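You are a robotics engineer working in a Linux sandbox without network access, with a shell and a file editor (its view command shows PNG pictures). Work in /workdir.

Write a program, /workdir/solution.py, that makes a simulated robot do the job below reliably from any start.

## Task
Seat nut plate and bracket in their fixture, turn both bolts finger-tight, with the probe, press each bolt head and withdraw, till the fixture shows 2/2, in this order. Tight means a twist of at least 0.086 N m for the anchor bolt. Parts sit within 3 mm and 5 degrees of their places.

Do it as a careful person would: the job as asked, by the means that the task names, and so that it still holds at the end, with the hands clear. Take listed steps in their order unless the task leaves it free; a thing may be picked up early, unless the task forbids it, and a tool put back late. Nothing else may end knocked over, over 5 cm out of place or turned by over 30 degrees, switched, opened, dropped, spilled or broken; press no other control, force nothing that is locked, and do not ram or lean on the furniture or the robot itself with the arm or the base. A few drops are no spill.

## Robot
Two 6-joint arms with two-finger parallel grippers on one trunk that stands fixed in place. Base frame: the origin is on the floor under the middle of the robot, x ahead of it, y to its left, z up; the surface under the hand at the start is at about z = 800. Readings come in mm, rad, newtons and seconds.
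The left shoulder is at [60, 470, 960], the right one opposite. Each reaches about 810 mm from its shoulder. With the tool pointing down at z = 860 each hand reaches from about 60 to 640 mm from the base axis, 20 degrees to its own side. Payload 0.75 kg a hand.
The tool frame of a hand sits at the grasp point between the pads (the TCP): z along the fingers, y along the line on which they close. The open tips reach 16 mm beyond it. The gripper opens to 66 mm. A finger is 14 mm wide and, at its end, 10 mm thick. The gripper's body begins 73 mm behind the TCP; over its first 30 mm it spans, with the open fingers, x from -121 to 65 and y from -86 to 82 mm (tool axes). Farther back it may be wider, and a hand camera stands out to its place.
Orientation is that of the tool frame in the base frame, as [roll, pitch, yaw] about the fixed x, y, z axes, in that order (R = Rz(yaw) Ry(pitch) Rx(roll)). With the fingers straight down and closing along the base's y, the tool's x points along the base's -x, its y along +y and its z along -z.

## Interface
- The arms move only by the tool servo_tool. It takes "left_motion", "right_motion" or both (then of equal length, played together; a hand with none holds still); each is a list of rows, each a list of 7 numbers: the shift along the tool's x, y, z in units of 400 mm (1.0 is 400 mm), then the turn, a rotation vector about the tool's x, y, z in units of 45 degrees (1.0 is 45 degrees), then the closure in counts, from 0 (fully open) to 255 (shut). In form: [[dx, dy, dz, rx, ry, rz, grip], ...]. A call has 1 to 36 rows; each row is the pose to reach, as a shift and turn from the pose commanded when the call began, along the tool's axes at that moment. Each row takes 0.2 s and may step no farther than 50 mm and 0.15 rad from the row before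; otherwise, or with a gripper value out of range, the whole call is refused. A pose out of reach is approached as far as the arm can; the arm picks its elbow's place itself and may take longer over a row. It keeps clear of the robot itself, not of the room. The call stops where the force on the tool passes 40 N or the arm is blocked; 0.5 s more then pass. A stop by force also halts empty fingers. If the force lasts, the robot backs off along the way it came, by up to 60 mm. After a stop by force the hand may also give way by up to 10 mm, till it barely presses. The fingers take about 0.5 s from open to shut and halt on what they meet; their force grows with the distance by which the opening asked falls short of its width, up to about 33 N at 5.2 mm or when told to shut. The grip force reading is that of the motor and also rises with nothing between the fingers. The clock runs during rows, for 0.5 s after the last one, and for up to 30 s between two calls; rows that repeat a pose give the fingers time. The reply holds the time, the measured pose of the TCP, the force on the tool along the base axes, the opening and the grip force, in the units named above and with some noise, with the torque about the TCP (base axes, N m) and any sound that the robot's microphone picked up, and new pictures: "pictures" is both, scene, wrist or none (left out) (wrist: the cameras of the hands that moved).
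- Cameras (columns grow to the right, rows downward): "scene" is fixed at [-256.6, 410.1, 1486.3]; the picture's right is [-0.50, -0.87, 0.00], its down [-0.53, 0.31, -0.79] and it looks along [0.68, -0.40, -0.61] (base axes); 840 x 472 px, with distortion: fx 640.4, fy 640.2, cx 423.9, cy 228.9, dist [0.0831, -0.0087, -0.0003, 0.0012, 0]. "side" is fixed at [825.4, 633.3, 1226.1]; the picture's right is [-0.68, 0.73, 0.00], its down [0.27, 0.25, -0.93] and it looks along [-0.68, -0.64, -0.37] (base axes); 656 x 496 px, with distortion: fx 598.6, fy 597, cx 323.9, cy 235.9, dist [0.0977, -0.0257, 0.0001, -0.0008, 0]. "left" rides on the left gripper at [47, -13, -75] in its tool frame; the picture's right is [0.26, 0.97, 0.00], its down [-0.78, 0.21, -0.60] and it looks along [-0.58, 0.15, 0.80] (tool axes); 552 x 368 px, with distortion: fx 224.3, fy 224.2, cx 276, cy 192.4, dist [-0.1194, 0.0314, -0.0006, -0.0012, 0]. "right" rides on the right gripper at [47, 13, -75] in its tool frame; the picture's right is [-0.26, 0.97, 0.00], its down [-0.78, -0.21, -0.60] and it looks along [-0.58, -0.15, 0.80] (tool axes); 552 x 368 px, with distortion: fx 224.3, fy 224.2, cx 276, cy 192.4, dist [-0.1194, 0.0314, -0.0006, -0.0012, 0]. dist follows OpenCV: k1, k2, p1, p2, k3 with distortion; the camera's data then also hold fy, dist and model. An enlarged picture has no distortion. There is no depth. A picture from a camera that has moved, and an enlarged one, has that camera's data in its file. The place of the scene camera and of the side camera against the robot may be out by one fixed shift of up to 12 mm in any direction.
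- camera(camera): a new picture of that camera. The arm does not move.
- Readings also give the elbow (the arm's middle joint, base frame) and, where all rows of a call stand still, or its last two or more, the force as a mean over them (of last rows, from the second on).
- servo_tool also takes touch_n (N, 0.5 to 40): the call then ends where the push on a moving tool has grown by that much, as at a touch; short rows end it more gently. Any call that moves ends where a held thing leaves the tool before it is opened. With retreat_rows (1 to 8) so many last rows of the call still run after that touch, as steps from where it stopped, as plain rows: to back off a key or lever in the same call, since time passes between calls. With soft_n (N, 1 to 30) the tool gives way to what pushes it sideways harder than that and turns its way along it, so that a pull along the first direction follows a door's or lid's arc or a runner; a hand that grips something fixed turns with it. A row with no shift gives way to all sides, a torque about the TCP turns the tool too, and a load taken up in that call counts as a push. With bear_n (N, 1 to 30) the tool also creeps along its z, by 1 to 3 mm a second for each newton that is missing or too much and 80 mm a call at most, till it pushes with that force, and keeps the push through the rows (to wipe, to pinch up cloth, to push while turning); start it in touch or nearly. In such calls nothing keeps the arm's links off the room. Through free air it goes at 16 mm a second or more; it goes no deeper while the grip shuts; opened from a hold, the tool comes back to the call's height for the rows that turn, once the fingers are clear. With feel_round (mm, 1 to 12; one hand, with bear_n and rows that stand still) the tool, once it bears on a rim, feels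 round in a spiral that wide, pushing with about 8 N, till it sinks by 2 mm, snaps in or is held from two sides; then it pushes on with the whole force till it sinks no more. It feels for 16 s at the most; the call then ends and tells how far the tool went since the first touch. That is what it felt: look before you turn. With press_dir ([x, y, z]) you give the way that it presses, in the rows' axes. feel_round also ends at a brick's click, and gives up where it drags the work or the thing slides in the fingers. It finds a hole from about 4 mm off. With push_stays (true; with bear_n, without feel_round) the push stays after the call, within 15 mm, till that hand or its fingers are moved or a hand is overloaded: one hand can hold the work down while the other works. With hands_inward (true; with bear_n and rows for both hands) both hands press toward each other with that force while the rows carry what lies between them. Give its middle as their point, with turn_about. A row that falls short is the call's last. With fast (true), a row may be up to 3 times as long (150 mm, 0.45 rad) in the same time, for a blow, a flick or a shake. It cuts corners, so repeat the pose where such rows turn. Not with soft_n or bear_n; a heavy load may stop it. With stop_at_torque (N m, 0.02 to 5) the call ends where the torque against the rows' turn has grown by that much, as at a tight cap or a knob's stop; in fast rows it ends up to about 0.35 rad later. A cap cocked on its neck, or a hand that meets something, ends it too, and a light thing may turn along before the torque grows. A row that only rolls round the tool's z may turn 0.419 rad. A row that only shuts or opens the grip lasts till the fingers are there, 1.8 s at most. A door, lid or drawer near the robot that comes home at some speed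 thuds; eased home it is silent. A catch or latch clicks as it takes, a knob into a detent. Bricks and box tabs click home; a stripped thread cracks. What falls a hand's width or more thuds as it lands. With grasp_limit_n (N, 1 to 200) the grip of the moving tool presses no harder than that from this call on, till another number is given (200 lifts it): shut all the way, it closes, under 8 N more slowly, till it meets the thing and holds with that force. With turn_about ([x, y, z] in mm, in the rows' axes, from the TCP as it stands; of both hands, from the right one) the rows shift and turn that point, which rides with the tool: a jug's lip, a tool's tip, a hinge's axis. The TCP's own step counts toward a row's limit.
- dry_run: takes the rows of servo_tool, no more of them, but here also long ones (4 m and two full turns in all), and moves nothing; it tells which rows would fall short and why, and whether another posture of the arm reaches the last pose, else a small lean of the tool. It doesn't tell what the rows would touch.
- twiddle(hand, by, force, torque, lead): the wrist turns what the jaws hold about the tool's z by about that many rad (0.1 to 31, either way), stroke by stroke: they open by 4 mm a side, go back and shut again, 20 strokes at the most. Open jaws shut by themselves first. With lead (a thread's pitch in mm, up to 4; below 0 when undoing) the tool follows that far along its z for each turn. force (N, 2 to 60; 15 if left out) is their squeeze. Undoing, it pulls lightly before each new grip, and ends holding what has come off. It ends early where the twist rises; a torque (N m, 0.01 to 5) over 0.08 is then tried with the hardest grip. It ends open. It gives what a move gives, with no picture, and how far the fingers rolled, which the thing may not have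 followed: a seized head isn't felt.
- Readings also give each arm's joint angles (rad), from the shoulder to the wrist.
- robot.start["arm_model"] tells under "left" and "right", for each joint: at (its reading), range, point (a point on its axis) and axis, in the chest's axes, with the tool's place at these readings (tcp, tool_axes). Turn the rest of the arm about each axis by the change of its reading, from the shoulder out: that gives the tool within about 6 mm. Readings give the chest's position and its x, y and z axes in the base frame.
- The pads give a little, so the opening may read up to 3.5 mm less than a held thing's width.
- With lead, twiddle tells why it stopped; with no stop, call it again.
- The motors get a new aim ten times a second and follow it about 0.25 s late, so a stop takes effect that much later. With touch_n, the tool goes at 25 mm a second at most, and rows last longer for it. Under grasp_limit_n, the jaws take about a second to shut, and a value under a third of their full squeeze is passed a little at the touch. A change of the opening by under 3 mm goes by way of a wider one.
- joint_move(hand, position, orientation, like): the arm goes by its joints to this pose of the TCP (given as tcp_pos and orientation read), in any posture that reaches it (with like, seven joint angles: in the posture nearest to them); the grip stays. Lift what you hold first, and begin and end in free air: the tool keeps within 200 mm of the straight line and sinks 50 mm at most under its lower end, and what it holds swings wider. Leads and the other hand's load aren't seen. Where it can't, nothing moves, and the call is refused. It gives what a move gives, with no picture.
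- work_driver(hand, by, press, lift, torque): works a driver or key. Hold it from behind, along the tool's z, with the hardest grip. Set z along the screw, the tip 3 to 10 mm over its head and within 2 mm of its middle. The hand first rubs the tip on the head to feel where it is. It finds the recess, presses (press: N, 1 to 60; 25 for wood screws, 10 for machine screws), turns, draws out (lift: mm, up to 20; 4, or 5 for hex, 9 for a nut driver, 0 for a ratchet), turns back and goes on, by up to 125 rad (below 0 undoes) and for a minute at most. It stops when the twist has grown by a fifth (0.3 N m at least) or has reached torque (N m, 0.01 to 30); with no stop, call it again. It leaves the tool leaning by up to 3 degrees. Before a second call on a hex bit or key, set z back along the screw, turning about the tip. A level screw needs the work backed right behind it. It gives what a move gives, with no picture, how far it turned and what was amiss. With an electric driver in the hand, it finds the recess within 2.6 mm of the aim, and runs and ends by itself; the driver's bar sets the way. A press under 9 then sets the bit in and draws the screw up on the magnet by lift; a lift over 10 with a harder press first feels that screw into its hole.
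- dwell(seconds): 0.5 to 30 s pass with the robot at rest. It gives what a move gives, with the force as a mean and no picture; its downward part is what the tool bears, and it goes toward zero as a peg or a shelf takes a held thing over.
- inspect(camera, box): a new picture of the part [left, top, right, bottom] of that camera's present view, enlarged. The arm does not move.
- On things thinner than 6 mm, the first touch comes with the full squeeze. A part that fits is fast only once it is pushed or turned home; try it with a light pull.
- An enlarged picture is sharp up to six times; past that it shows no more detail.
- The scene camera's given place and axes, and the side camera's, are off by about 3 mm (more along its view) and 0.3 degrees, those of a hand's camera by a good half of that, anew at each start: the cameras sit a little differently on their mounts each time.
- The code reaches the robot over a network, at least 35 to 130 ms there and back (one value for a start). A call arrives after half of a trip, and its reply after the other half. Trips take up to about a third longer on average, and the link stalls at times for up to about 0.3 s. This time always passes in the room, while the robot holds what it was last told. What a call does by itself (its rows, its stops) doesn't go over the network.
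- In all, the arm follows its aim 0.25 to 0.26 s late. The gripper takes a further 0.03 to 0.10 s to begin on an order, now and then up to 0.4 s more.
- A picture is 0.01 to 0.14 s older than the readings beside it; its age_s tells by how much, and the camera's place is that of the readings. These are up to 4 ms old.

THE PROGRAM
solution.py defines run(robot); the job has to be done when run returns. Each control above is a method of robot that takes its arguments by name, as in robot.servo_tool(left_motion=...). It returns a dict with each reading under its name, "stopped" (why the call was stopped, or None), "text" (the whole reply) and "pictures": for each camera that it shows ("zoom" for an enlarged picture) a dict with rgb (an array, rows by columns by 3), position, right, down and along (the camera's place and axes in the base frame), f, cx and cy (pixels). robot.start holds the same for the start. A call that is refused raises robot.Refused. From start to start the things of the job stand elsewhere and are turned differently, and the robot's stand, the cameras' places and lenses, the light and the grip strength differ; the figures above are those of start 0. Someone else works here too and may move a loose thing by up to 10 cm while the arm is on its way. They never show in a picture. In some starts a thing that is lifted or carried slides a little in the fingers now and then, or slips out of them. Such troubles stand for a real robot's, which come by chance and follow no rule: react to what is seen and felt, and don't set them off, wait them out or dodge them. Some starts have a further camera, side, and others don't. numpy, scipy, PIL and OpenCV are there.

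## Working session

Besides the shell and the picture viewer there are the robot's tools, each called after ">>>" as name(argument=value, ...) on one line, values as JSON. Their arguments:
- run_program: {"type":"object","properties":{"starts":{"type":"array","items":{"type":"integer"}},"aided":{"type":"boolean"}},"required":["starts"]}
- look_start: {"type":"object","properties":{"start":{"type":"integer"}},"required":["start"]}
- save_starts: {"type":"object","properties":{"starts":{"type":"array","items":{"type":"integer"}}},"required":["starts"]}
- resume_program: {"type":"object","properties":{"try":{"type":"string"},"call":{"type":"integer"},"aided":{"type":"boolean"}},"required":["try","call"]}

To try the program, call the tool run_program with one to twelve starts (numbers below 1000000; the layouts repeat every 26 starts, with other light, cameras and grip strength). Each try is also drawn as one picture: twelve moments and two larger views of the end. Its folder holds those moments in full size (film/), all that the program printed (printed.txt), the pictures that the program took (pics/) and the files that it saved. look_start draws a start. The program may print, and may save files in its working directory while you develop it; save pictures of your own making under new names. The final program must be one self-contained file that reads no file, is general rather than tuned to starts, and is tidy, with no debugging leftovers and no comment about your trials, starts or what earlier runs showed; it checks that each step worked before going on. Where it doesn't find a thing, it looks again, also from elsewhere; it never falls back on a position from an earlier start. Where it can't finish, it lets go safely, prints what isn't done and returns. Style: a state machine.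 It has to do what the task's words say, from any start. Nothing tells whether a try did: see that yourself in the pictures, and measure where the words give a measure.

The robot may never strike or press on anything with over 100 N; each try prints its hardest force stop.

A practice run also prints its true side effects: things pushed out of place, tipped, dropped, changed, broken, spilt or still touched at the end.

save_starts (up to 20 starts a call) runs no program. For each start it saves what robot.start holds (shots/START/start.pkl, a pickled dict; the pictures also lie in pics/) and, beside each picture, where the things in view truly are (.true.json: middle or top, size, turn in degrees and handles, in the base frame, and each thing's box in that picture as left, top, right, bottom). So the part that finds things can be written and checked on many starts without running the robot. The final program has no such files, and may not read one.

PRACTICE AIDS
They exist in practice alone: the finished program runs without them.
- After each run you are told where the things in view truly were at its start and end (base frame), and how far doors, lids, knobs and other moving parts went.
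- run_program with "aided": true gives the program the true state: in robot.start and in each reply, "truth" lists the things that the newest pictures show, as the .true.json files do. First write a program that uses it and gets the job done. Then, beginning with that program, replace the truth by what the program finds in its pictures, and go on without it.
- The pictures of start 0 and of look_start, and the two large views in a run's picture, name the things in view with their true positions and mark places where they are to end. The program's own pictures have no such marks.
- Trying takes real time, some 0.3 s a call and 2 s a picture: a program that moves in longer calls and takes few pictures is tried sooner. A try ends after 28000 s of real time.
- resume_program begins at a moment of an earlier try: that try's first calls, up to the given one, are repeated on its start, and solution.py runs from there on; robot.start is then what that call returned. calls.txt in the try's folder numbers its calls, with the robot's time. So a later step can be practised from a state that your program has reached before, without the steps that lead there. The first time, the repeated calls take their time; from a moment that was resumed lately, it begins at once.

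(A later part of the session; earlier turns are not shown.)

```bash
cd /workdir && cat src/d_view.py src/e_linkage.py src/f_belief.py
```

```text
# ---------------------------------------------------------------- pictures and fitting shapes to them

class Fit:
    """A pose found in a picture, how much of the shape's outline supports it, and how well it is pinned down."""

    def __init__(self, pose, support=0.0, seen=0.0, information=np.zeros((6, 6))):
        self.pose, self.support, self.seen, self.information = pose, support, seen, information


class View:
    """An undistorted picture, its camera's pose, and what is known to block its sight."""

    def __init__(self, picture, camera=None, blockers=()):
        self.rgb = np.ascontiguousarray(picture['rgb'])
        self.f, self.centre = picture['f'], np.array([picture['cx'], picture['cy']])
        self.size = np.array(self.rgb.shape[1::-1])
        self.camera = self.given_camera(picture) if camera is None else camera
        self.blockers = list(blockers)
        self._slopes, self._responses = {}, {}

    @staticmethod
    def given_camera(picture):
        camera = frame(picture['position'], picture['right'], picture['down'], picture['along'])
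        return shift(camera[:3, 3]) @ turn(rotation_vector(camera))

    @property
    def eye(self):
        return self.camera[:3, 3]

    def project(self, points):
        local = carry(inverse(self.camera), points)
        return self.centre + self.f * local[..., :2] / np.maximum(local[..., 2:], 1e-3)

    def ray(self, pixel):
        flat = (np.asarray(pixel, float) - self.centre) / self.f
        return np.concatenate([flat, np.ones_like(flat[..., :1])], axis=-1) @ self.camera[:3, :3].T

    def on_level(self, pixel, z):
        ray = self.ray(pixel)
        return self.eye + ray * (z - self.eye[2]) / ray[..., 2:]

    def scale(self, point):
        """Pixels to the millimetre at a point."""
        return self.f / max((point - self.eye) @ self.camera[:3, 2], 10.0)

    def shows(self, points, border=2):
        points = np.atleast_2d(points)
        pixels = self.project(points)
        shown = ((pixels > border) & (pixels < self.size - 1 - border)).all(axis=1)
        for shape, pose, margin in self.blockers:
            back = inverse(pose)
            shown[shown] = ~shape.hides(carry(back, self.eye), carry(back, points[shown]), margin)
        return shown

    def outline(self, shape, pose):
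        """The shape's visible edge samples: points, pixels, outward normals, weights, darkness; and their share."""
        points, tangents, outward, lengths, dark = shape.visible_edges(carry(inverse(pose), self.eye))
        points, tangents, outward = carry(pose, points), tangents @ pose[:3, :3].T, outward @ pose[:3, :3].T
        pixels = self.project(points)
        along = self.project(points + 0.1 * tangents) - pixels
        normals = unit(along[:, ::-1] * [1, -1])
        normals *= np.where(((self.project(points + 0.1 * outward) - pixels) * normals).sum(axis=1) < 0, -1, 1)[:, None]
        weights = lengths * np.linalg.norm(np.cross(tangents, unit(points - self.eye)), axis=1)
        shown = self.shows(points)
        return (points[shown], pixels[shown], normals[shown], weights[shown], dark[shown],
                weights[shown].sum() / max(weights.sum(), 1e-9))

    def slopes(self, blur):
        if blur not in self._slopes:
            smooth = cv2.GaussianBlur(np.sqrt(self.rgb.astype(np.float32) + 12) * 22, (0, 0), blur)
            self._slopes[blur] = [cv2.Scharr(smooth, cv2.CV_32F, *order, scale=(blur + 0.6) / 32) for order in ((1, 0), (0, 1))]
        return self._slopes[blur]

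    @staticmethod
    def edge_strength(dx, dy, nx, ny):
        """How strongly the colour changes across a direction and not along it, and whether it gets lighter."""
        across, along = dx * nx + dy * ny, dx * ny - dy * nx
        strength = np.sqrt((across ** 2).mean(axis=-1)) - np.sqrt((along ** 2).mean(axis=-1))
        return np.maximum(strength, 0), across.sum(axis=-1) > 0

    def responses(self, shrink):
        """Edge maps for 16 signed directions, on a picture made smaller by `shrink`."""
        if shrink not in self._responses:
            dx, dy = (slope[::shrink, ::shrink] for slope in self.slopes(max(0.8, 0.5 * shrink)))
            rising, falling = [], []
            for angle in np.arange(8) * np.pi / 8:
                strength, lighter = self.edge_strength(dx, dy, np.float32(np.cos(angle)), np.float32(np.sin(angle)))
                strength = strength ** 2 / (strength ** 2 + 20)
                for maps, side in ((rising, lighter), (falling, ~lighter)):
                    wide = cv2.dilate(strength * side, np.ones((3, 3), np.uint8))
                    maps.append(0.5 * (wide + strength * side))
            self._responses[shrink] = rising + falling
        return self._responses[shrink]

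    def search(self, shape, poses, reach, grain, level=False):
        """Tries each pose at every shift in the picture of up to `reach` mm; gives the best of each, best first."""
        scale = self.scale(carry(poses[0], shape.middle))
        shrink = int(np.clip(round(grain * scale), 1, 8))
        radius = int(min(reach * scale, self.size.max()) / shrink) + 1
        signed = [np.pad(m, radius + 1) for m in self.responses(shrink)]
        either = [np.maximum(a, b) for a, b in zip(signed[:8], signed[8:])] * 2
        found, width = [], 2 * radius + 1
        for pose in poses:
            _, pixels, normals, weights, dark, share = self.outline(shape, pose)
            if len(pixels) < 8:
                continue
            total = np.zeros((width, width), np.float32)
            bins = np.round(np.arctan2(normals[:, 1], normals[:, 0]) * 8 / np.pi).astype(int) % 16
            for (u, v), index, weight, is_dark in zip(np.round(pixels / shrink).astype(int) + 1, bins, weights, dark):
                total += (signed if is_dark else either)[index][v:v + width, u:u + width] * np.float32(weight)
            _, best, _, place = cv2.minMaxLoc(total)
            middle = carry(pose, shape.middle)
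            pixel = self.project(middle) + (np.array(place) - radius) * shrink
            moved = self.on_level(pixel, middle[2]) if level else self.eye + unit(self.ray(pixel)) * length(middle - self.eye)
            found.append(Fit(shift(moved - middle) @ pose, best / weights.sum(), share))
        return sorted(found, key=lambda fit: -fit.support)

    def edges_near(self, pixels, normals, dark, reach):
        """The edges within `reach` pixels of each sample, along its normal: their offsets and strengths."""
        blur = 0.8 if reach < 8 else 1.3
        steps = np.arange(-np.ceil(reach) - 1, np.ceil(reach) + 1.5)
        grid = (pixels[:, None] + normals[:, None] * steps[:, None]).astype(np.float32)
        dx, dy = (cv2.remap(slope, grid, None, cv2.INTER_LINEAR) for slope in self.slopes(blur))
        strength, lighter = self.edge_strength(dx, dy, normals[:, 0, None, None], normals[:, 1, None, None])
        strength = strength * (lighter | (dark[:, None] == 0))
        before, here, after = strength[:, :-2], strength[:, 1:-1], strength[:, 2:]
        offsets = steps[1:-1] + 0.5 * (after - before) / np.maximum(2 * here - before - after, 1e-6)
        peak = (here >= before) & (here > after)
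        return np.where(peak, offsets, 0), np.where(peak, here, 0)

    def refine(self, shape, pose, expected, doubt, reach=2.5):
        """Pulls a pose onto the edges within `reach` mm, held to the expected pose as far as its covariance says."""
        scale = self.scale(carry(pose, shape.middle))
        prior, tight = np.linalg.inv(doubt), max(0.8, 0.2 * scale)
        for width in np.geomspace(max(reach * scale / 1.5, tight), tight, 5):
            points, pixels, normals, weights, dark, share = self.outline(shape, pose)
            if len(points) < 8:
                return Fit(pose)
            offsets, strengths = self.edges_near(pixels, normals, dark, 2.5 * width)
            sure = strengths ** 2 / (strengths ** 2 + 12)
            local = carry(inverse(self.camera), points)
            pull = np.c_[normals, -(normals * local[:, :2]).sum(axis=1) / local[:, 2]] * self.f / local[:, 2:]
            pull = pull @ self.camera[:3, :3].T
            jacobian = np.c_[pull, np.cross(points - pose[:3, 3], pull)]
            twist, error = np.zeros(6), twist_between(expected, pose)
            for _ in range(5):
                near = np.exp(-0.5 * ((offsets - (jacobian @ twist)[:, None]) / width) ** 2)
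                votes = sure * (strengths + 10) / 20 * near
                trust = votes.sum(axis=1) / (votes.sum(axis=1) + 0.15)
                target = (votes * offsets).sum(axis=1) / (votes.sum(axis=1) + 1e-9)
                weight = trust * weights / weights.sum() * 60 * share / width ** 2
                information = jacobian.T @ (jacobian * weight[:, None])
                twist = np.linalg.solve(information + prior, jacobian.T @ (weight * target) - prior @ error)
            pose = nudged(pose, twist)
        near = np.exp(-0.5 * ((offsets - (jacobian @ twist)[:, None]) / (1.3 * width)) ** 2)
        return Fit(pose, float((sure * near).max(axis=1) @ weights / weights.sum()), share, information)

    def locate(self, shape, expected, doubt):
        """The best fit of a shape within its doubt: straight from the expected pose, or after a search around it."""
        about_middle = lever(expected[:3, :3] @ shape.middle)
        sigma = np.sqrt(np.diag(about_middle @ doubt @ about_middle.T))
        axis = expected[:3, 2]
        spin = min(2.5 * np.sqrt(axis @ doubt[3:, 3:] @ axis), shape.period / 2)
        reach = 3 * sigma[:3].max()
        fits = [self.refine(shape, expected, expected, doubt, np.clip(reach / 2, 1.2, 3))]
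        if reach > 2.5 or spin * shape.radius > 2.5:
            count = int(spin * shape.radius / 3)
            turned = [expected @ turn(Z * angle) for angle in np.arange(-count, count + 1) * spin / (count + 0.5)]
            rough = self.search(shape, turned, reach + 1, np.clip(shape.radius / 40, 0.5, 2))
            fits += [self.refine(shape, fit.pose, expected, doubt, np.clip(shape.radius / 15, 1.5, 5)) for fit in rough[:2]]

        def merit(fit):
            twist = twist_between(expected, fit.pose)
            return fit.support - 0.002 * twist @ np.linalg.solve(doubt, twist)
        best = max(fits, key=merit)
        return self.refine(shape, best.pose, expected, doubt, 1.2) if merit(best) > 0.8 * best.support else Fit(expected)


# ---------------------------------------------------------------- one arm's links and joints

class Linkage:
    """Shoulder turn, shoulder lift, elbow, forearm roll, wrist bend and tool roll; the elbow points up."""
    UPPER, FORE, HAND, KINK = 305.85, 300.0, 199.7, 0.196

    def __init__(self, start, side):
        model = start['arm_model'][side]
        self.shoulder = np.round(np.add(start['chest position'], model['point'][1]))
        self.low, self.high = np.delete(model['range'], 2, axis=0).T

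    def frames(self, q):
        """For each joint a frame whose origin lies on its axis, and last the tool's."""
        steps = (turn(Z * q[0]), turn(Y * (q[1] + self.KINK)), shift(Z * self.UPPER) @ turn(Y * (q[2] - self.KINK)),
                 turn(Z * q[3]), shift(Z * self.FORE) @ turn(Y * q[4]), turn(Z * q[5]), shift(Z * self.HAND))
        return list(itertools.accumulate(steps, np.matmul, initial=shift(self.shoulder)))[1:]

    def tool(self, q):
        return self.frames(q)[-1]

    def jacobian(self, q):
        *joints, tool = self.frames(q)
        axes = np.array([joint[:3, column] for joint, column in zip(joints, (2, 1, 1, 2, 1, 2))])
        return np.c_[np.cross(axes, [tool[:3, 3] - joint[:3, 3] for joint in joints]), axes].T

    def to_wrist(self, poses):
        return poses[..., :3, 3] - self.HAND * poses[..., :3, 2] - self.shoulder

    def spare_reach(self, poses):
        return self.UPPER + self.FORE - np.linalg.norm(self.to_wrist(poses), axis=-1)

    def solve(self, poses, spare=1.0):
        """The joint angles for poses; where one is too far, the wrist is drawn back toward the shoulder."""
        x, y, z = np.moveaxis(self.to_wrist(poses), -1, 0)
        span = np.clip(np.sqrt(x * x + y * y + z * z), 50, self.UPPER + self.FORE - spare)
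        bend = np.arccos((span ** 2 - self.UPPER ** 2 - self.FORE ** 2) / (2 * self.UPPER * self.FORE))
        heading = np.arctan2(y, x)
        lift = np.arctan2(np.hypot(x, y), z) - np.arctan2(self.FORE * np.sin(bend), self.UPPER + self.FORE * np.cos(bend))
        forearm = Rotation.from_euler('ZY', np.stack([heading, lift + bend], axis=-1)).as_matrix()
        rest = np.swapaxes(forearm, -1, -2) @ poses[..., :3, :3]
        return np.stack([heading, lift - self.KINK, bend + self.KINK, np.arctan2(rest[..., 1, 2], rest[..., 0, 2]),
                         np.arccos(np.clip(rest[..., 2, 2], -1, 1)), np.arctan2(rest[..., 2, 1], -rest[..., 2, 0])], axis=-1)


# ---------------------------------------------------------------- what is believed, and how surely

class Belief:
    """One Kalman filter over the joints' offsets, the cameras' mounts and the things' poses: six numbers a part."""

    def __init__(self):
        self.parts, self.covariance = [], np.zeros((0, 0))

    def block(self, part):
        if part not in self.parts:
            self.parts.append(part)
            self.covariance = np.pad(self.covariance, (0, 6))
        return slice(6 * self.parts.index(part), 6 * self.parts.index(part) + 6)

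    def reset(self, part, doubt):
        block = self.block(part)
        self.covariance[block], self.covariance[:, block] = 0, 0
        self.covariance[block, block] = doubt

    def loosen(self, part, doubt):
        block = self.block(part)
        self.covariance[block, block] += doubt

    def reading(self, links):
        matrix = np.zeros((6, len(self.covariance)))
        for part, link in links:
            matrix[:, self.block(part)] += link
        return matrix

    def doubt(self, links):
        matrix = self.reading(links)
        return matrix @ self.covariance @ matrix.T

    def learn(self, links, doubt, twist, information):
        """Takes in that a fit, begun with this doubt, moved by this twist and gained this information."""
        gain = self.covariance @ self.reading(links).T @ np.linalg.inv(doubt)
        self.covariance -= gain @ (doubt - np.linalg.inv(np.linalg.inv(doubt) + information)) @ gain.T
        self.covariance = (self.covariance + self.covariance.T) / 2
        for part, correction in zip(self.parts, (gain @ twist).reshape(-1, 6)):
            part.correct(correction)


class Body:
    """Something with an estimated pose: in the base frame, or in the frame of the hand that it rides on."""

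    def __init__(self, name, shape=None):
        self.name, self.shape, self.local, self.rider = name, shape, None, None

    @property
    def found(self):
        return self.local is not None

    @property
    def pose(self):
        return self.local if self.rider is None else self.rider.pose @ self.local

    @property
    def middle(self):
        return carry(self.pose, self.shape.middle)

    def correct(self, twist):
        self.local = nudged(self.local, twist)

    def links(self, point):
        """How the errors of the filter's parts move a point that is fixed to this body."""
        if self.rider is None:
            return [(self, lever(point - self.pose[:3, 3]))]
        tool = self.rider.pose
        return [(self, lever(point - self.pose[:3, 3]) @ np.kron(np.eye(2), tool[:3, :3])),
                (self.rider, lever(point - tool[:3, 3]) @ self.rider.jacobian)]
```

```bash
cd /workdir && cat src/g_arm.py src/h_eyes.py src/i_bench.py src/j_planner.py
```

```text
# ---------------------------------------------------------------- moving a soft arm precisely

class Setback(Exception):
    """A step did not work out; the state that it belongs to may be tried again."""


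class Arm:
    """An arm that is told true poses. It allows for its joints' offsets and for the slack that their friction leaves."""
    OPEN = 66.0
    SLACK = np.array([2.6, 14.0, 6.0, 3.6, 5.5, 4.0]) / 1000
    SCATTER = np.array([1.2, 3.0, 2.0, 2.5, 3.0, 3.0]) / 1000
    SUBSETS = np.array(list(itertools.product((False, True), repeat=6)))[1:]

    def __init__(self, robot, side, belief):
        self.robot, self.side, self.belief = robot, side, belief
        self.linkage = Linkage(robot.start, side)
        self.offsets, self.lead, self.closure, self.held = np.zeros(6), np.zeros(6), 0.0, None
        self.q = self.linkage.solve(self.read_pose(robot.start))
        self.gap, self.force = robot.start[side + '_finger_gap'], np.zeros(3)
        belief.reset(self, np.diag((np.array([1.0, 1.0, 1.0, 2.5, 2.5, 3.0]) * DEG) ** 2))

    def read_pose(self, reply):
        axes = Rotation.from_euler('xyz', reply[self.side + '_orientation']).as_matrix()
        return frame(reply[self.side + '_tcp_pos'], *axes.T)

    def note(self, reply):
        q = self.linkage.solve(self.read_pose(reply), spare=0.01)
        travel = np.minimum(np.abs(q - self.q), 0.5)
        self.belief.loosen(self, np.diag((travel + 0.2 * travel.max()) * (np.array([1, 1.5, 2, 4, 4, 3]) / 1000) ** 2))
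        self.q, self.gap, self.force = q, reply[self.side + '_finger_gap'], np.array(reply[self.side + '_force'])
        return reply

    def correct(self, change):
        self.offsets = self.offsets + change

    @property
    def joints(self):
        return self.q + self.offsets

    @property
    def pose(self):
        return self.linkage.tool(self.joints)

    @property
    def jacobian(self):
        return self.linkage.jacobian(self.joints)

    def play(self, path, rest=1, touching=False, **options):
        """Runs through true joint angles, a row each, aiming past them by the slack.

        What a joint then still lacks is put down to its load, unless the hand may be touching something.
        """
        for first in range(0, len(path), 30):
            piece = np.array(path[first:first + 30]) - self.offsets
            before, lead, aims = self.q, self.lead, []
            for q, step in zip(piece, np.diff(piece, axis=0, prepend=[before])):
                share = np.minimum(np.abs(step) / 0.0008, 1)
                lead = lead + share * (np.sign(step) * self.SLACK - lead)
                aims.append(q + lead)
            back = inverse(self.linkage.tool(before + self.lead))
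            rows = [np.r_[twist_between(np.eye(4), back @ self.linkage.tool(aim)) / np.repeat([400, np.pi / 4], 3),
                          self.closure].tolist() for aim in aims]
            rows += rows[-1:] * (rest if first + 30 >= len(path) else 0)
            reply = self.note(self.robot.servo_tool(**{self.side + '_motion': rows}, **options))
            self.lead = aims[-1] - self.q if touching else np.clip(aims[-1] - self.q, -self.SLACK, self.SLACK)
            if reply['stopped']:
                self.lead = np.zeros(6)
                raise Setback(f'the {self.side} arm was stopped: {reply["stopped"]}')

    def paced(self, corners, pace):
        """Joint angles along straight runs between corners, at up to `pace` mm a row, easing in and out."""
        dense = np.vstack([np.linspace(a, b, 12, endpoint=False) for a, b in zip(corners, corners[1:])] + [corners[-1]])
        poses = [self.linkage.tool(q) for q in dense]
        twists = np.array([twist_between(a, b) for a, b in zip(poses, poses[1:])])
        cost = np.maximum(np.linalg.norm(twists[:, :3], axis=1), 330 * np.linalg.norm(twists[:, 3:], axis=1))
        way = np.r_[0, np.cumsum(cost + 1e-6)]
        steps = np.ones(int(way[-1] / pace) + 2)
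        steps[[0, -1]] = 0.5
        marks = np.cumsum(steps) / steps.sum() * way[-1]
        return np.column_stack([np.interp(marks, way, column) for column in dense.T])

    def follow(self, corners, pace, **options):
        self.play(self.paced([self.joints, *corners], pace), **options)

    def line(self, target):
        """Joint angles along the straight way to a pose."""
        start = self.pose
        twist = twist_between(start, target)
        shares = np.linspace(0, 1, int(length(twist[:3]) / 15) + 2)[1:]
        corners = self.linkage.solve(np.array([nudged(start, share * twist) for share in shares]))
        corners[:, 5] = np.unwrap(np.r_[self.joints[5], corners[:, 5]])[1:]
        return corners

    def glide(self, target, pace=12.0, **options):
        self.follow(self.line(target), pace, **options)

    def miss(self, target, point):
        """The twist from the hand to its target, about a point of the hand."""
        pose = self.pose
        return np.r_[carry(target, point) - carry(pose, point), twist_between(pose, target)[3:]]

    def settle(self, target, point=(0, 0, 10), across=0.5, upward=1.0, degrees=0.7, tries=8, **options):
        """Closes in on a pose, each time moving just those joints whose scatter is worth it."""
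        weights = 1 / np.r_[across, across, upward, np.broadcast_to(degrees, 3) * DEG]
        for _ in range(tries):
            miss = self.miss(target, point) * weights
            if np.abs(miss).max() < 1:
                return True
            effect = lever(self.pose[:3, :3] @ point) @ self.jacobian * weights[:, None]
            best = (np.inf, None)
            for subset in self.SUBSETS:
                part, step = effect[:, subset], np.zeros(6)
                step[subset] = np.linalg.solve(part.T @ part + 300 * np.eye(subset.sum()), part.T @ miss)
                cost = ((miss - effect @ step) ** 2).sum() + 0.5 * ((part * self.SCATTER[subset]) ** 2).sum()
                best = min(best, (cost, step), key=lambda pair: pair[0])
            self.play([self.joints + best[1] * min(1, 0.03 / max(np.abs(best[1]).max(), 1e-9))], **options)
        return np.abs(self.miss(target, point) * weights).max() < 1

    def set_gap(self, gap, **options):
        self.closure = float(np.clip(255 * (1 - gap / self.OPEN), 0, 255))
        self.note(self.robot.servo_tool(**{self.side + '_motion': [[0.0] * 6 + [self.closure]] * 2}, **options))


# ---------------------------------------------------------------- cameras, and following things with them

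class Camera(Body):
    """A camera, fixed or on a hand. Its pictures are taken enlarged around points of interest."""

    def __init__(self, robot, name, belief, arm=None):
        super().__init__(name)
        self.robot, self.belief, self.rider = robot, belief, arm
        picture = robot.start['pictures'][name]
        self.size = np.array(picture['rgb'].shape[1::-1])
        self.matrix = np.array([[picture['f'], 0, picture['cx']], [0, picture.get('fy', picture['f']), picture['cy']], [0, 0, 1]])
        self.distortion = np.array(picture.get('dist', np.zeros(5)), float)
        self.local = View.given_camera(picture)
        if arm is not None:
            self.local = inverse(arm.read_pose(robot.start)) @ self.local
        self.given_mount = self.local
        belief.reset(self, spread(9, 0.4) if arm is None else spread(1.8, 0.25))

    def frame_for(self, points, border):
        """The box of the camera's own picture that holds these points, or None if they are out of its sight."""
        local = carry(inverse(self.pose), points)
        flat = np.clip(local[:, :2] / np.maximum(local[:, 2:], 1e-3), -1.6, 1.6)
        pixels = cv2.projectPoints(np.c_[flat, np.ones(len(flat))], np.zeros(3), np.zeros(3), self.matrix, self.distortion)[0][:, 0]
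        pad = border * self.matrix[0, 0] / max(local[:, 2].mean(), 50)
        low, high = np.maximum(pixels.min(axis=0) - pad, 0), np.minimum(pixels.max(axis=0) + pad, self.size)
        if (high - low < 4).any():
            return None
        half = max((high - low) / self.size, key=abs).clip(1 / 6, 1) * self.size / 2
        middle = np.clip((low + high) / 2, half, self.size - half)
        return [int(round(value)) for value in (*(middle - half), *(middle + half))]

    def shoot(self, points=None, border=10):
        box_ = [0, 0, *self.size.tolist()] if points is None else self.frame_for(np.atleast_2d(points), border)
        if box_ is None:
            return None
        picture = self.robot.inspect(camera=self.name, box=box_)['pictures']['zoom']
        if self.rider is not None:
            self.rider.q = self.rider.linkage.solve(View.given_camera(picture) @ inverse(self.given_mount), spare=0.01)
        view = View(picture, self.pose)
        view.source = self
        return view

    def calibrate(self):
        """Finds where the camera sits on its hand from where it sees the fingers."""
        tool, fingers = self.rider.pose, finger_shape(self.rider.gap)
        view = self.shoot(carry(tool, fingers.corners[fingers.corners[:, 2] > 0]), 14)
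        view.camera = self.local
        links = [(self, -lever(-self.local[:3, 3]))]
        doubt = self.belief.doubt(links) + spread(0.3, 0.1)
        rough = view.search(fingers, [np.eye(4)], 6, 0.4)
        fit = view.refine(fingers, rough[0].pose, np.eye(4), doubt, 3) if rough else Fit(None)
        if fit.support > 0.5:
            self.belief.learn(links, doubt, twist_between(np.eye(4), fit.pose), fit.information)
        return fit.support > 0.5


# ---------------------------------------------------------------- the bench: its things, and the room between them

FRONT, BACK, RIGHT_END, LEFT_END = -117.5, 152.0, -350.0, 460.0     # the free strip of the bench, about the fixture
FURNITURE = Shape([box((FRONT, 600), (-570, 1200), (-40, 0)), box((BACK + 2, 600), (-290, 290), (0, 12)),
                   box((172, 600), (-570, 1200), (0, 64)), box((220, 280), (-280, -205), (0, 130)),
                   box((220, 280), (205, 280), (0, 130)), box((200, 600), (560, 1200), (0, 420))], 200)
ROBOT_BEAM = Shape([box((-200, 195), (-640, 640), (600, 845))], 200)


def lattice(x, y, z, step):
    """Points on the faces of a box."""
    points = np.array(list(itertools.product(*(np.linspace(a, b, int(abs(b - a) / step) + 2) for a, b in (x, y, z)))))
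    return points[((points == points.min(axis=0)) | (points == points.max(axis=0))).any(axis=1)]


def hand_cloud():
    """Rows of point, wanted clearance, and the side to which the point moves as the fingers open."""
    rows = []
    for z in (15.5, 12, 8, 4, 0, -6, -12, -20, -28, -36, -44, -52, -60, -70):
        xs = np.interp(z, (-50, -36, 15.5), (-28, -19.4, -1.3)), np.interp(z, (-50, -36, 15.5), (28, 18.8, 8.7))
        ys = np.interp(z, (-36, 15.5), (5, 0)), np.interp(z, (-50, -36, 15.5), (25.7, 24.4, 1.7))
        outline = np.unique(lattice(xs, ys, (z, z), 3.5 if z > -10 else 9), axis=0)
        rows += [(x, side * y, z, np.interp(z, (-60, -30, 0), (4, 1.2, 0.8)), side) for x, y, _ in outline for side in (1, -1)]
    for x, y, z in (((-40, 30), (-86, 86), (-110, -73)), ((25, 66), (-32, 32), (-110, -72)),
                    ((-122, -35), (-40, 40), (-165, -88)), ((-45, 35), (-45, 45), (-200, -110))):
        rows += [(*point, 7, 0) for point in lattice(x, y, z, 19)]
    return np.array(rows)


HAND = hand_cloud()


class Bench:
    """Knows where the things are, keeps that up from pictures, and tells how much room a motion has."""

    def __init__(self, belief):
        self.belief = belief
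        self.fixture, self.holder, self.block = Body('fixture', FIXTURE), Body('holder', HOLDER), Body('block', BLOCK)
        self.plate, self.bracket, self.probe = Body('nut plate', PLATE), Body('bracket', BRACKET), Body('probe', PROBE)
        self.bolts = [Body('first bolt', BOLT), Body('second bolt', BOLT)]
        self.things = [self.fixture, self.holder, self.block, self.plate, self.bracket, self.probe, *self.bolts]

    def set_down(self, thing, pose, mm, degrees):
        if thing.rider is not None:
            thing.rider.held = None
        thing.local, thing.rider = pose, None
        self.belief.reset(thing, spread(mm, degrees))

    def take_up(self, thing, arm, local):
        thing.local, thing.rider, arm.held = local, arm, thing
        self.belief.reset(thing, spread((1.5, 0.8, 1.5), (3, 4, 3)))

    def blockers(self, view, seen=None):
        """What may stand between a camera and a thing."""
        found = [(thing.shape, thing.pose, 0.6) for thing in self.things if thing.found and thing is not seen]
        arm = view.source.rider
        return found + ([] if arm is None else [(finger_shape(arm.gap, whole=True), arm.pose, 0.8)])

    def track(self, thing, view, least=0.45):
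        """Fits a thing near where it is expected; a good fit goes into the belief."""
        if view is None:
            return False
        view.camera, view.blockers = view.source.pose, self.blockers(view, thing)
        expected = thing.pose
        origin = expected[:3, 3]
        links = thing.links(origin) + [(part, -link) for part, link in view.source.links(origin)]
        distance = length(thing.middle - view.eye)
        doubt = self.belief.doubt(links) + spread(np.array([1, 1, 5]) * (0.06 + distance / 1500), 0.2, view.camera)
        fit = view.locate(thing.shape, expected, doubt)
        if fit.support < least or fit.seen < 0.1:
            return False
        self.belief.learn(links, doubt, twist_between(expected, fit.pose), fit.information)
        return True

    def obstacles(self, without=()):
        fixed = [(ROBOT_BEAM, np.eye(4))] + ([(FURNITURE, self.fixture.pose)] if self.fixture.found else [])
        return fixed + [(thing.shape, thing.pose) for thing in self.things
                        if thing.found and thing.rider is None and thing not in without]

    @staticmethod
    def clearance(points, wanted, obstacles, enough=12.0):
        """By how much the points clear the obstacles beyond what each of them wants, counted up to `enough`."""
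        least = enough
        for shape, pose in obstacles:
            local = carry(inverse(pose), points)
            near = np.maximum(shape.low - local, local - shape.high).max(axis=1) < wanted + least
            for solid in shape.solids if near.any() else ():
                close = np.flatnonzero(near)
                close = close[np.maximum(solid.low - local[close], local[close] - solid.high).max(axis=1) < wanted[close] + least]
                if len(close):
                    least = min(least, (solid.distance(local[close]) - wanted[close]).min())
        return least

    @staticmethod
    def arm_cloud(arm, q, gap, held=None):
        """Points of an arm, its hand and what that holds, with the clearance that each wants."""
        frames = arm.linkage.frames(q)
        elbow, wrist = frames[2][:3, 3], frames[4][:3, 3]
        links = np.vstack([np.linspace((arm.linkage.shoulder + elbow) / 2, elbow, 6), np.linspace(elbow, wrist, 12)])
        points = [carry(frames[-1], HAND[:, :3] + np.outer(HAND[:, 4], Y * gap / 2)), links]
        wanted = [HAND[:, 3], np.full(len(links), 45.0)]
        if held is not None:
            points.append(carry(frames[-1] @ held.local, held.shape.cloud))
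            wanted.append(np.full(len(held.shape.cloud), 1.0))
        return np.vstack(points), np.concatenate(wanted)


# ---------------------------------------------------------------- choosing grasps and ways

DOWN = np.diag([-1.0, 1.0, -1.0, 1.0])
LEANS = np.array([0, 8, 16, 24, 32, 40, 48, 56, 64, -8, -16, -24, -32, -40, -48, -56, -64]) * DEG


class Grasp:
    """The tool's pose in a thing's frame, the thing's width there, and the room that each finger gets on letting go."""

    def __init__(self, hold, width, cost=0.0, release=3.5):
        self.hold, self.width, self.cost, self.release = hold, width, cost, release


class Leg:
    """One pick and place: which arm, which grasp and opening, and where the thing goes."""

    def __init__(self, cost, arm=None, grasp=None, opening=None, goal=None):
        self.cost, self.arm, self.grasp, self.opening, self.goal = cost, arm, grasp, opening, goal


def grasps_on(shape, pose):
    """The ways to grip a thing that lies so: the fingers close level, and the tool may lean about that line."""
    axis = pose[:3, 2]
    if shape in (PLATE, BRACKET):
        closings = [pose[:3, 0], -pose[:3, 0]]
    elif abs(axis[2]) > np.cos(25 * DEG):
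        closings = [pose[:3, :3] @ (np.cos(a), np.sin(a), 0) for a in np.arange(30, 390, 60 if shape is BOLT else 20) * DEG]
    else:
        closings = [unit(np.cross(Z, axis)), unit(np.cross(axis, Z))]
    # where the pads go, how far behind the fingers' ends, the width there, a cost, the room on letting go
    spots = {PLATE: [((0, 0, 8.5), 5, 23.8, 0, 3.5)], BRACKET: [((29.5, 0, 33.5), 3.5, 3, 0, 1.7)],
             BOLT: [((0, 0, 23.2), 3.5, 14, 0, 3.5), ((0, 0, 25), 3, 14, 0.6, 3.5), ((0, 0, 6), 4, 9.8, 3, 3.5)],
             PROBE: [((0, 0, 140), 6, 32, 0, 4), ((0, 0, 110), 6, 32, 1.5, 4)]}[shape]
    found = []
    for closing, lean, (point, depth, width, cost, release) in itertools.product(closings, LEANS, spots):
        approach = turn(closing * lean)[:3, :3] @ unit(closing[2] * closing - Z)
        tool = frame(carry(pose, point), np.cross(closing, approach), closing, approach) @ shift(-2, 0, depth - 15.5)
        found.append(Grasp(inverse(pose) @ tool, width, cost, release))
    return found


def turned_copies(shape, pose):
    """The poses in which a thing serves equally well."""
    count = {PLATE: 2, BRACKET: 1}.get(shape, 24)
    return np.array([pose @ turn(Z * 2 * np.pi * k / count) for k in range(count)])


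def resting(shape, x, y, heading=0.0, tilt=0.0):
    """A thing's pose on the bench, its middle at x, y and its z tilted toward the heading."""
    pose = turn(Z * heading) @ turn(Y * tilt)
    middle = carry(pose, shape.middle)
    return shift(x - middle[0], y - middle[1], TABLE - carry(pose, shape.corners)[:, 2].min()) @ pose


class Planner:
    def __init__(self, bench, arms):
        self.bench, self.arms = bench, arms

    @staticmethod
    def strain(arm, tools):
        """How ill these poses suit an arm: by their lean, its stretch and its joints' ends. Out of reach is infinite."""
        linkage = arm.linkage
        q = linkage.solve(tools) - arm.offsets
        spare = np.minimum(linkage.spare_reach(tools), linkage.spare_reach(shift(0, 0, 25) @ tools))
        lean = np.arccos(np.clip(-tools[:, 2, 2], -1, 1))
        cost = (lean / 0.45) ** 2 + (np.maximum(50 - spare, 0) / 30) ** 2 + (q[:, 5] / 2.4) ** 4 + (q[:, 3] / 1.5) ** 2
        unfit = (spare < 4) | (q[:, 4] < 0.3) | ((q < linkage.low + 0.15) | (q > linkage.high - 0.15)).any(axis=1)
        return np.where(unfit, np.inf, cost)

    def tightness(self, arm, tool, gap, obstacles):
        """A cost for the little room that a hand has at a pose, above it, and on its way back from it."""
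        least = np.inf
        for pose in (tool, tool @ shift(0, 0, -18), tool @ shift(0, 0, -45), shift(0, 0, 25) @ tool):
            points, wanted = self.bench.arm_cloud(arm, arm.linkage.solve(pose), gap)
            if self.bench.clearance(points, wanted, obstacles, 0.1) < 0:
                return np.inf
            high = points[:, 2] > tool[2, 3] - 4
            least = min(least, self.bench.clearance(points[high], wanted[high], obstacles, 8))
        return ((8 - least) / 5) ** 2

    def opening(self, arm, shape, pose, grasp, obstacles):
        """How wide to open for a grasp, and what it costs."""
        tool = pose @ grasp.hold
        points, _ = self.bench.arm_cloud(arm, arm.linkage.solve(tool), grasp.width + 2.5)
        if self.bench.clearance(points, np.zeros(len(points)), [(shape, pose)], 0.1) < 0:
            return np.inf, None
        for room, cost in ((8, 0), (4, 1.5)):
            cost += self.tightness(arm, tool, grasp.width + 2 * room, obstacles)
            if cost < np.inf:
                return cost, grasp.width + 2 * room
        return np.inf, None

    def best_end(self, arm, grasp, goals, obstacles, bound=np.inf):
        """The goal, of several, at which this grasp costs least, and that cost."""
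        tools = goals @ grasp.hold
        costs, best = self.strain(arm, tools), (bound, None)
        for index in np.argsort(costs):
            if costs[index] >= best[0]:
                break
            cost = costs[index] + self.tightness(arm, tools[index], grasp.width + 2 * grasp.release, obstacles)
            if cost < best[0]:
                best = cost, goals[index]
        return best

    def direct(self, thing, pose, goals, ignore=(), bound=40.0):
        """The cheapest single pick and place from a pose to any of the goals."""
        grasps, obstacles = grasps_on(thing.shape, pose), self.bench.obstacles([thing, *ignore])
        holds, options = np.array([grasp.hold for grasp in grasps]), []
        for arm in self.arms:
            starts = self.strain(arm, pose @ holds) + [grasp.cost for grasp in grasps]
            starts += 0.1 * np.abs(arm.linkage.solve(pose @ holds) - arm.joints).max(axis=1)
            usable = np.flatnonzero(starts < bound)
            if len(usable):
                ends = self.strain(arm, (goals[None] @ holds[usable, None]).reshape(-1, 4, 4)).reshape(len(usable), -1)
                options += [(starts[k] + end, starts[k], arm, grasps[k]) for k, end in zip(usable, ends.min(axis=1))]
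        best = Leg(bound)
        for least, start, arm, grasp in sorted(options, key=lambda option: option[0]):
            if least >= best.cost:
                break
            cost, opening = self.opening(arm, thing.shape, pose, grasp, obstacles)
            if least + cost < best.cost:
                end, goal = self.best_end(arm, grasp, goals, obstacles, best.cost - start - cost)
                if goal is not None:
                    best = Leg(start + cost + end, arm, grasp, opening, goal)
        return best if best.arm else Leg(np.inf)

    def route(self, arm, target):
        """Joint angles at the corners of a way to a pose: as low as has room, and drawn in toward the shoulder if need be."""
        linkage, obstacles = arm.linkage, self.bench.obstacles()
        ends = arm.pose, target
        first, last = arm.joints, linkage.solve(target, spare=3)

        def room(q):
            return self.bench.clearance(*self.bench.arm_cloud(arm, q, arm.gap, arm.held), obstacles)

        def via(pose, q, height, pull):
            inward = unit((linkage.shoulder - pose[:3, 3]) * [1, 1, 0])
            corner = linkage.solve(shift(pull * inward + Z * max(height - pose[2, 3], 0)) @ pose, spare=8)
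            return np.r_[corner[:5], np.clip(q[5] + wrapped(corner[5] - q[5]), -2.95, 2.95)]

        at_ends = room(first), room(last)
        if at_ends[1] < -1:
            raise Setback(f'the {arm.side} arm has no room where it is to go')
        low = min(pose[2, 3] for pose in ends)
        best = (-np.inf, None)
        for rise, pull in sorted(itertools.product((0, 25, 50, 80, 115, 150, 190, 240), (0, 70, 150)), key=sum):
            corners = [first]
            for pose, q, pulled in ((ends[0], first, 0), (ends[0], first, pull), (ends[1], last, pull), (ends[1], last, 0)):
                corners.append(via(pose, q, low + rise, pulled))
            path = arm.paced(corners + [last], 14)
            lack = np.inf
            for index in np.argsort(-np.minimum(np.arange(len(path)), np.arange(len(path))[::-1]) % 5, kind='stable'):
                wanted = min(12, at_ends[0] + 1.5 * index - 1, at_ends[1] + 1.5 * (len(path) - 1 - index) - 1)
                lack = min(lack, room(path[index]) - wanted)
                if lack < min(best[0], 0):
                    break
            if lack > best[0]:
                best = lack, corners[1:] + [last]
            if lack >= 0:
                break
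        if best[0] < -9:
            raise Setback(f'the {arm.side} arm has no free way')
        return best[1]
```

```bash
cd /workdir && cat src/l_hands.py prog.py test1.py test2.py mk.py tools.py reach.py grid.py
```

```text
# ---------------------------------------------------------------- picking up and putting down

class Hands:
    """The two arms at the bench."""

    def __init__(self, robot):
        self.robot, self.belief = robot, Belief()
        self.bench = Bench(self.belief)
        self.arms = [Arm(robot, side, self.belief) for side in ('left', 'right')]
        self.cameras = {arm: Camera(robot, arm.side, self.belief, arm) for arm in self.arms}
        self.planner = Planner(self.bench, self.arms)

    def rest_pose(self, arm):
        return shift(arm.linkage.shoulder + (230, 0, 130)) @ DOWN

    def travel(self, arm, target):
        for other in self.arms:
            if other is not arm:
                self.park(other)
        arm.follow(self.planner.route(arm, target), 25 if arm.held else 40)

    def park(self, arm):
        if length(arm.pose[:3, 3] - self.rest_pose(arm)[:3, 3]) > 40:
            arm.follow(self.planner.route(arm, self.rest_pose(arm)), 40)

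    def look(self, arm, *things, border=12):
        """One picture around some things, and whether each was found in it."""
        view = self.cameras[arm].shoot(np.vstack([carry(thing.pose, thing.shape.corners) for thing in things]), border)
        return [self.bench.track(thing, view) for thing in things]

    def pick(self, thing, leg):
        arm, grasp = leg.arm, leg.grasp

        def tool(back):
            return thing.pose @ grasp.hold @ shift(0, 0, -back)
        arm.set_gap(leg.opening)
        self.travel(arm, tool(60))
        self.belief.loosen(thing, spread((3, 3, 0), (0, 0, 3)))
        if not self.look(arm, thing, border=20)[0]:
            raise Setback(f'the {thing.name} is not where it was')
        arm.glide(tool(22))
        self.look(arm, thing)
        arm.settle(tool(14), across=1.0, upward=2.5, degrees=1.5)
        arm.glide(tool(1), pace=5)
        arm.settle(tool(0), across=0.5, upward=0.8, degrees=1.0)
        self.look(arm, thing)
        arm.settle(tool(0), across=0.6, upward=0.8, degrees=1.2)
        local = inverse(arm.pose) @ thing.pose
        arm.set_gap(0, grasp_limit_n=200)
        self.bench.take_up(thing, arm, local)
        self.look(arm, thing)
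        arm.glide(shift(0, 0, 18) @ arm.pose, pace=5)
        self.belief.loosen(thing, spread(1, 3))
        self.look(arm, thing)

    def put(self, thing, goal, entry, marks):
        arm = thing.rider

        def tool(up):
            return shift(0, 0, up) @ goal() @ inverse(thing.local)
        self.travel(arm, tool(entry + 20))
        self.belief.loosen(thing, spread(1, 2))
        self.look(arm, *marks, thing)
        point = thing.local[:3, 3]
        arm.glide(tool(entry + 4), pace=6)
        self.look(arm, *marks, thing)
        arm.settle(tool(entry + 2), point, across=0.4, upward=1.2, degrees=0.5)
        for up in np.r_[np.arange(entry - 1, -3, -3), -3, -4]:
            arm.settle(tool(up), point, across=0.5, upward=1.5, degrees=0.8, tries=2, touching=True)
        self.look(arm, *marks, thing)

    def release(self, thing, grasp):
        arm, pose = thing.rider, thing.pose
        arm.set_gap(arm.gap + 2 * grasp.release + 1)
        self.bench.set_down(thing, pose, 1.5, 2)
        arm.glide(arm.pose @ shift(0, 0, -35), pace=6)
import pickle,time,traceback
LOG=open('log.txt','w')
def say(*a,**k): print(*a,file=LOG,flush=True,**k)
np.set_printoptions(linewidth=200,suppress=True,precision=2)
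def tw(t): return np.r_[t[:3],t[3:]/DEG].round(2)
class Spy:
    def __init__(s,r): s.r=r; s.start=r.start; s.Refused=r.Refused; s.n=0; s.truth=r.start.get('truth')
    def __getattr__(s,k):
        def f(**kw):
            s.n+=1; r=getattr(s.r,k)(**kw); s.truth=r.get('truth',s.truth)
            extra=[x for x in r['text'].split('\n') if not x.startswith(('left_','right_','chest','t:','taken','stops so far')) and 'joints allow' not in x and 'of its own' not in x]
            if extra: say('   ',s.n,k,'TEXT',extra)
            return r
        return f
SPY=None
def draw(view,items,text):
    im=view.rgb[:,:,::-1].copy()
    for n,(shape,pose) in enumerate(items):
        for p in view.outline(shape,pose)[1]: cv2.circle(im,tuple(np.round(p*16).astype(int).tolist()),10,[(0,0,255),(0,200,0)][n],-1,cv2.LINE_AA,4)
    cv2.putText(im,text,(5,22),0,.7,(0,0,0),4); cv2.putText(im,text,(5,22),0,.7,(0,255,255),1)
    return im
_locate=View.locate; NAMES={FIXTURE:'fix',LOADED_FIXTURE:'fixL',PLATE:'plate',BRACKET:'bracket',BOLT:'bolt',PROBE:'probe',HOLDER:'holder',BLOCK:'block'}
def locate(v,shape,expected,doubt):
    f=_locate(v,shape,expected,doubt); n=NAMES.get(shape,'?')
    say('   ',SPY.n,'fit',n,'sup %.2f seen %.2f'%(f.support,f.seen),tw(twist_between(expected,f.pose)),'sd',tw(np.sqrt(np.diag(doubt))))
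    cv2.imwrite('f%03d_%s.jpg'%(SPY.n,n),draw(v,[(shape,f.pose)],'%d %s %.2f'%(SPY.n,n,f.support)))
    return f
View.locate=locate
_settle=Arm.settle
def settle(a,target,point=(0,0,10),**k):
    n=SPY.n; m0=a.miss(target,point); r=_settle(a,target,point,**k); say('   ',SPY.n,'settle',SPY.n-n,tw(m0),'->',tw(a.miss(target,point)),'z %.1f'%a.pose[2,3],'F',a.force); return r
Arm.settle=settle
_gap=Arm.set_gap
def set_gap(a,gap,**k): _gap(a,gap,**k); say('   ',SPY.n,'gap asked %.1f got %.1f'%(gap,a.gap))
Arm.set_gap=set_gap
def from_truth(H,truth):
    b=H.bench; bolts=iter(b.bolts); rng=np.random.default_rng(0)
    for x in truth:
        t={'bracket fixture':b.fixture,'nut plate':b.plate,'anchor bracket':b.bracket,'probe':b.probe,'bolt block':b.block}.get(x['name']) or (next(bolts) if x['name']=='anchor bolt' else None)
        if t: b.set_down(t,shift(*x['centre'][:2],800)@turn(Z*(x['yaw']+90)*DEG),(2,2,.3),(.2,.2,20 if t.shape is BOLT else 1))
    b.set_down(b.holder,b.fixture.pose@shift(57.5,-190,0),1,.3)
def run(robot):
    global SPY
    SPY=Spy(robot)
    try: test(SPY)
    except Exception: say(traceback.format_exc()); print('EXC')
PLAYS=[]
_play=Arm.play
def play(a,path,**k):
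    q0,l0=a.joints.copy(),a.lead.copy()
    try: _play(a,path,**k)
    finally:
        PLAYS.append(dict(n=SPY.n,q0=q0,l0=l0,path=np.array(path),q1=a.joints.copy(),l1=a.lead.copy(),F=a.force,side=a.side))
        if VERBOSE: say('     ',SPY.n,'play',len(path),'go',tw(twist_between(a.linkage.tool(q0),a.linkage.tool(path[-1])))[:3],'left',tw(twist_between(a.pose,a.linkage.tool(path[-1]))),'dq',((path[-1]-q0)*1000).round().astype(int),'e',((path[-1]-a.joints)*1000).round().astype(int),'F',a.force.round().astype(int))
Arm.play=play
VERBOSE=True
def test(robot):
    H=Hands(robot); b=H.bench; from_truth(H,robot.start['truth'])
    for a in H.arms[::-1]:
        H.travel(a,shift(0,0,-110)@H.rest_pose(a)@shift(-90,0,0)); say('calib',H.cameras[a].calibrate(),H.cameras[a].local[:3,3])
        for dx,yaw,z in ((-70,0,200),(-40,-.9,150),(-40,.9,150)):
            T=b.fixture.pose@shift(dx,0,z)@turn(Z*yaw)@DOWN
            d=(a.linkage.shoulder-T[:3,3])*[1,1,0]; 
            if length(d)>500: T=shift(unit(d)*(length(d)-500))@T
            H.travel(a,T); H.look(a,b.fixture,border=30)
        say('offsets',a.offsets/DEG,H.cameras[a].local[:3,3])
    def move(thing,rel,entry,marks):
        t=time.time(); leg=H.planner.direct(thing,thing.pose,turned_copies(thing.shape,b.fixture.pose@rel))
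        say('PLAN',thing.name,leg.cost,leg.arm.side,'%.1fs'%(time.time()-t),'lean',np.degrees(np.arccos(-leg.grasp.hold[2,2])))
        rel=inverse(b.fixture.pose)@leg.goal
        H.pick(thing,leg); say('in hand',tw(twist_between(inverse(leg.grasp.hold),thing.local)))
        H.put(thing,lambda:b.fixture.pose@rel,entry,marks); say('at',tw(twist_between(b.fixture.pose@rel,thing.pose)))
        H.release(thing,leg.grasp); H.look(leg.arm,*marks,thing); say('left at',tw(twist_between(b.fixture.pose@rel,thing.pose)))
        return leg.arm
    move(b.plate,shift(NEST_X,0,DECK),6.8,[b.fixture])
    move(b.bracket,shift(BRACKET_X,0,REST),16.8,[b.fixture])
    b.fixture.shape=LOADED_FIXTURE
    a=move(b.bolts[0],shift(NEST_X,HOLE_Y,REST-2),4.2,[b.fixture,b.bracket])
    for c in('scene','side'):
        Camera(robot,c,H.belief).shoot(carry(b.fixture.pose,[NEST_X,0,30]),70)
def test(robot):
    global VERBOSE
    VERBOSE=False
    H=Hands(robot); b=H.bench; from_truth(H,robot.start['truth']); a=H.arms[0]
    H.travel(a,shift(0,0,-110)@H.rest_pose(a)@shift(-90,0,0)); H.cameras[a].calibrate()
    for dx,yaw,z in ((-70,0,200),(-40,-.9,150),(-40,.9,150)):
        H.travel(a,b.fixture.pose@shift(dx,0,z)@turn(Z*yaw)@DOWN); H.look(a,b.fixture,border=30)
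    a.set_gap(0)
    for name,yaw,axis in (('outer',-np.pi/2,1),('back',0,0),('outer2',np.pi/2,1),('front',-np.pi*.999,0)):
        R=turn(Z*yaw)@DOWN
        H.travel(a,b.fixture.pose@shift(-15,15,125)@R); H.look(a,b.fixture,border=30)
        for h in ((2,5,9,14,20,26,32,38,45,55) if name=='outer' else (3,10,20,35,50)):
            ext=(2+.44*h) if axis else (2+.35*h if name=='back' else 9+.2*h)
            T=b.fixture.pose@shift(38.8-ext,15,87.5+16-h)@R
            a.glide(shift(-16,0,0)@T,pace=6); a.settle(shift(-14,0,0)@T,across=2,upward=1.2,degrees=1)
            try: a.glide(shift(3,0,0)@T,pace=2,touching=True)
            except Setback: pass
            e=carry(inverse(a.pose)@b.fixture.pose,[38.8,15,87.5])
            say('RES',name,'edge in tool',e,'visual %.1f'%ext,a.force,a.gap)
            a.glide(shift(-16,0,0)@T,pace=6)
import sys
from tools import src
names=sys.argv[1] if len(sys.argv)>1 else ''
open('solution.py','w').write(src(*names)+''.join('\n'+open(f).read() for f in sys.argv[2:]))
import glob,pickle
def src(*names):
    return ''.join(open(f).read() for f in sorted(glob.glob('/workdir/src/*.py')) if not names or f.split('/')[-1][0] in names)
from grid import grid
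import cv2,numpy as np
def draw(view,items,k=1.0,text=None):
    im=cv2.resize(view.rgb[:,:,::-1],None,fx=k,fy=k,interpolation=cv2.INTER_CUBIC)
    for n,(shape,pose) in enumerate(items):
        _,px,nr,w,dark,_=view.outline(shape,pose)
        for p,d in zip(px,dark):
            cv2.circle(im,tuple(np.round(((p+.5)*k-.5)*16).astype(int).tolist()),14,[(0,0,255),(0,200,0),(255,0,255),(255,128,0)][n%4],-1,cv2.LINE_AA,4)
    if text: cv2.putText(im,text,(5,22),0,.7,(0,0,0),4); cv2.putText(im,text,(5,22),0,.7,(0,255,255),1)
    return im
def rect(view,pose,xr,yr,k=5,gridmm=10):
    xs=np.arange(xr[0],xr[1],1/k); ys=np.arange(yr[1],yr[0],-1/k)
    P=np.stack([*np.meshgrid(xs,ys),np.zeros((len(ys),len(xs)))],-1)@pose[:3,:3].T+pose[:3,3]
    im=cv2.remap(view.rgb[:,:,::-1],view.project(P).astype(np.float32),None,cv2.INTER_CUBIC)
    o=im.copy()
    for x in range(int(np.ceil(xr[0]/gridmm))*gridmm,int(xr[1]),gridmm):
        u=int(round((x-xr[0])*k)); cv2.line(o,(u,0),(u,9999),(0,0,255),1); cv2.putText(im,str(x),(u+2,12),0,.4,(255,0,0),1);cv2.putText(o,str(x),(u+2,12),0,.4,(255,0,0),1)
    for y in range(int(np.ceil(yr[0]/gridmm))*gridmm,int(yr[1]),gridmm):
        v=int(round((yr[1]-y)*k)); cv2.line(o,(0,v),(9999,v),(0,0,255),1); cv2.putText(im,str(y),(2,v-2),0,.4,(255,0,0),1);cv2.putText(o,str(y),(2,v-2),0,.4,(255,0,0),1)
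    return cv2.addWeighted(im,.65,o,.35,0)
import json,glob,pickle,numpy as np
def things(s):
    th={}
    for c in ['scene','right','left','side']:
        try: t=json.load(open(f'shots/{s}/pics/000_{c}.true.json'))['things']
        except: continue
        for x in t: th[(x['name'],tuple(x['centre']))]=x
    return [th[k] for k in sorted(th)]
if __name__=='__main__':
  for s in range(26):
    T=things(s); out=f'{s:2d} '
    for n in ('bracket fixture','nut plate','anchor bracket','anchor bolt','probe'):
        for x in T:
            if x['name']==n:
                c=np.array(x['centre'])
                if n=='bracket fixture': c=c-[20,0,0]
                out+=f"{n[-7:]:>7} L{np.hypot(c[0]-60,c[1]-470):3.0f} R{np.hypot(c[0]-60,c[1]+470):3.0f}{'*' if x['tilt'] else ' '}|"
    print(out)
import cv2,numpy as np,sys
def grid(ims,out,cols=3,w=None):
    ims=[cv2.imread(i) if isinstance(i,str) else i for i in ims]
    if w: ims=[cv2.resize(i,(w,int(i.shape[0]*w/i.shape[1])),interpolation=cv2.INTER_AREA if i.shape[1]>w else cv2.INTER_CUBIC) for i in ims]
    h=max(i.shape[0] for i in ims); W=max(i.shape[1] for i in ims)
    ims=[cv2.copyMakeBorder(i,0,h-i.shape[0],0,W-i.shape[1],0) for i in ims]
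    cols=min(cols,len(ims))
    while len(ims)%cols: ims.append(ims[0]*0)
    cv2.imwrite(out,np.vstack([np.hstack(ims[i:i+cols]) for i in range(0,len(ims),cols)]))
if __name__=='__main__':
    grid(sys.argv[4:],sys.argv[1],int(sys.argv[2]),int(sys.argv[3]))
```

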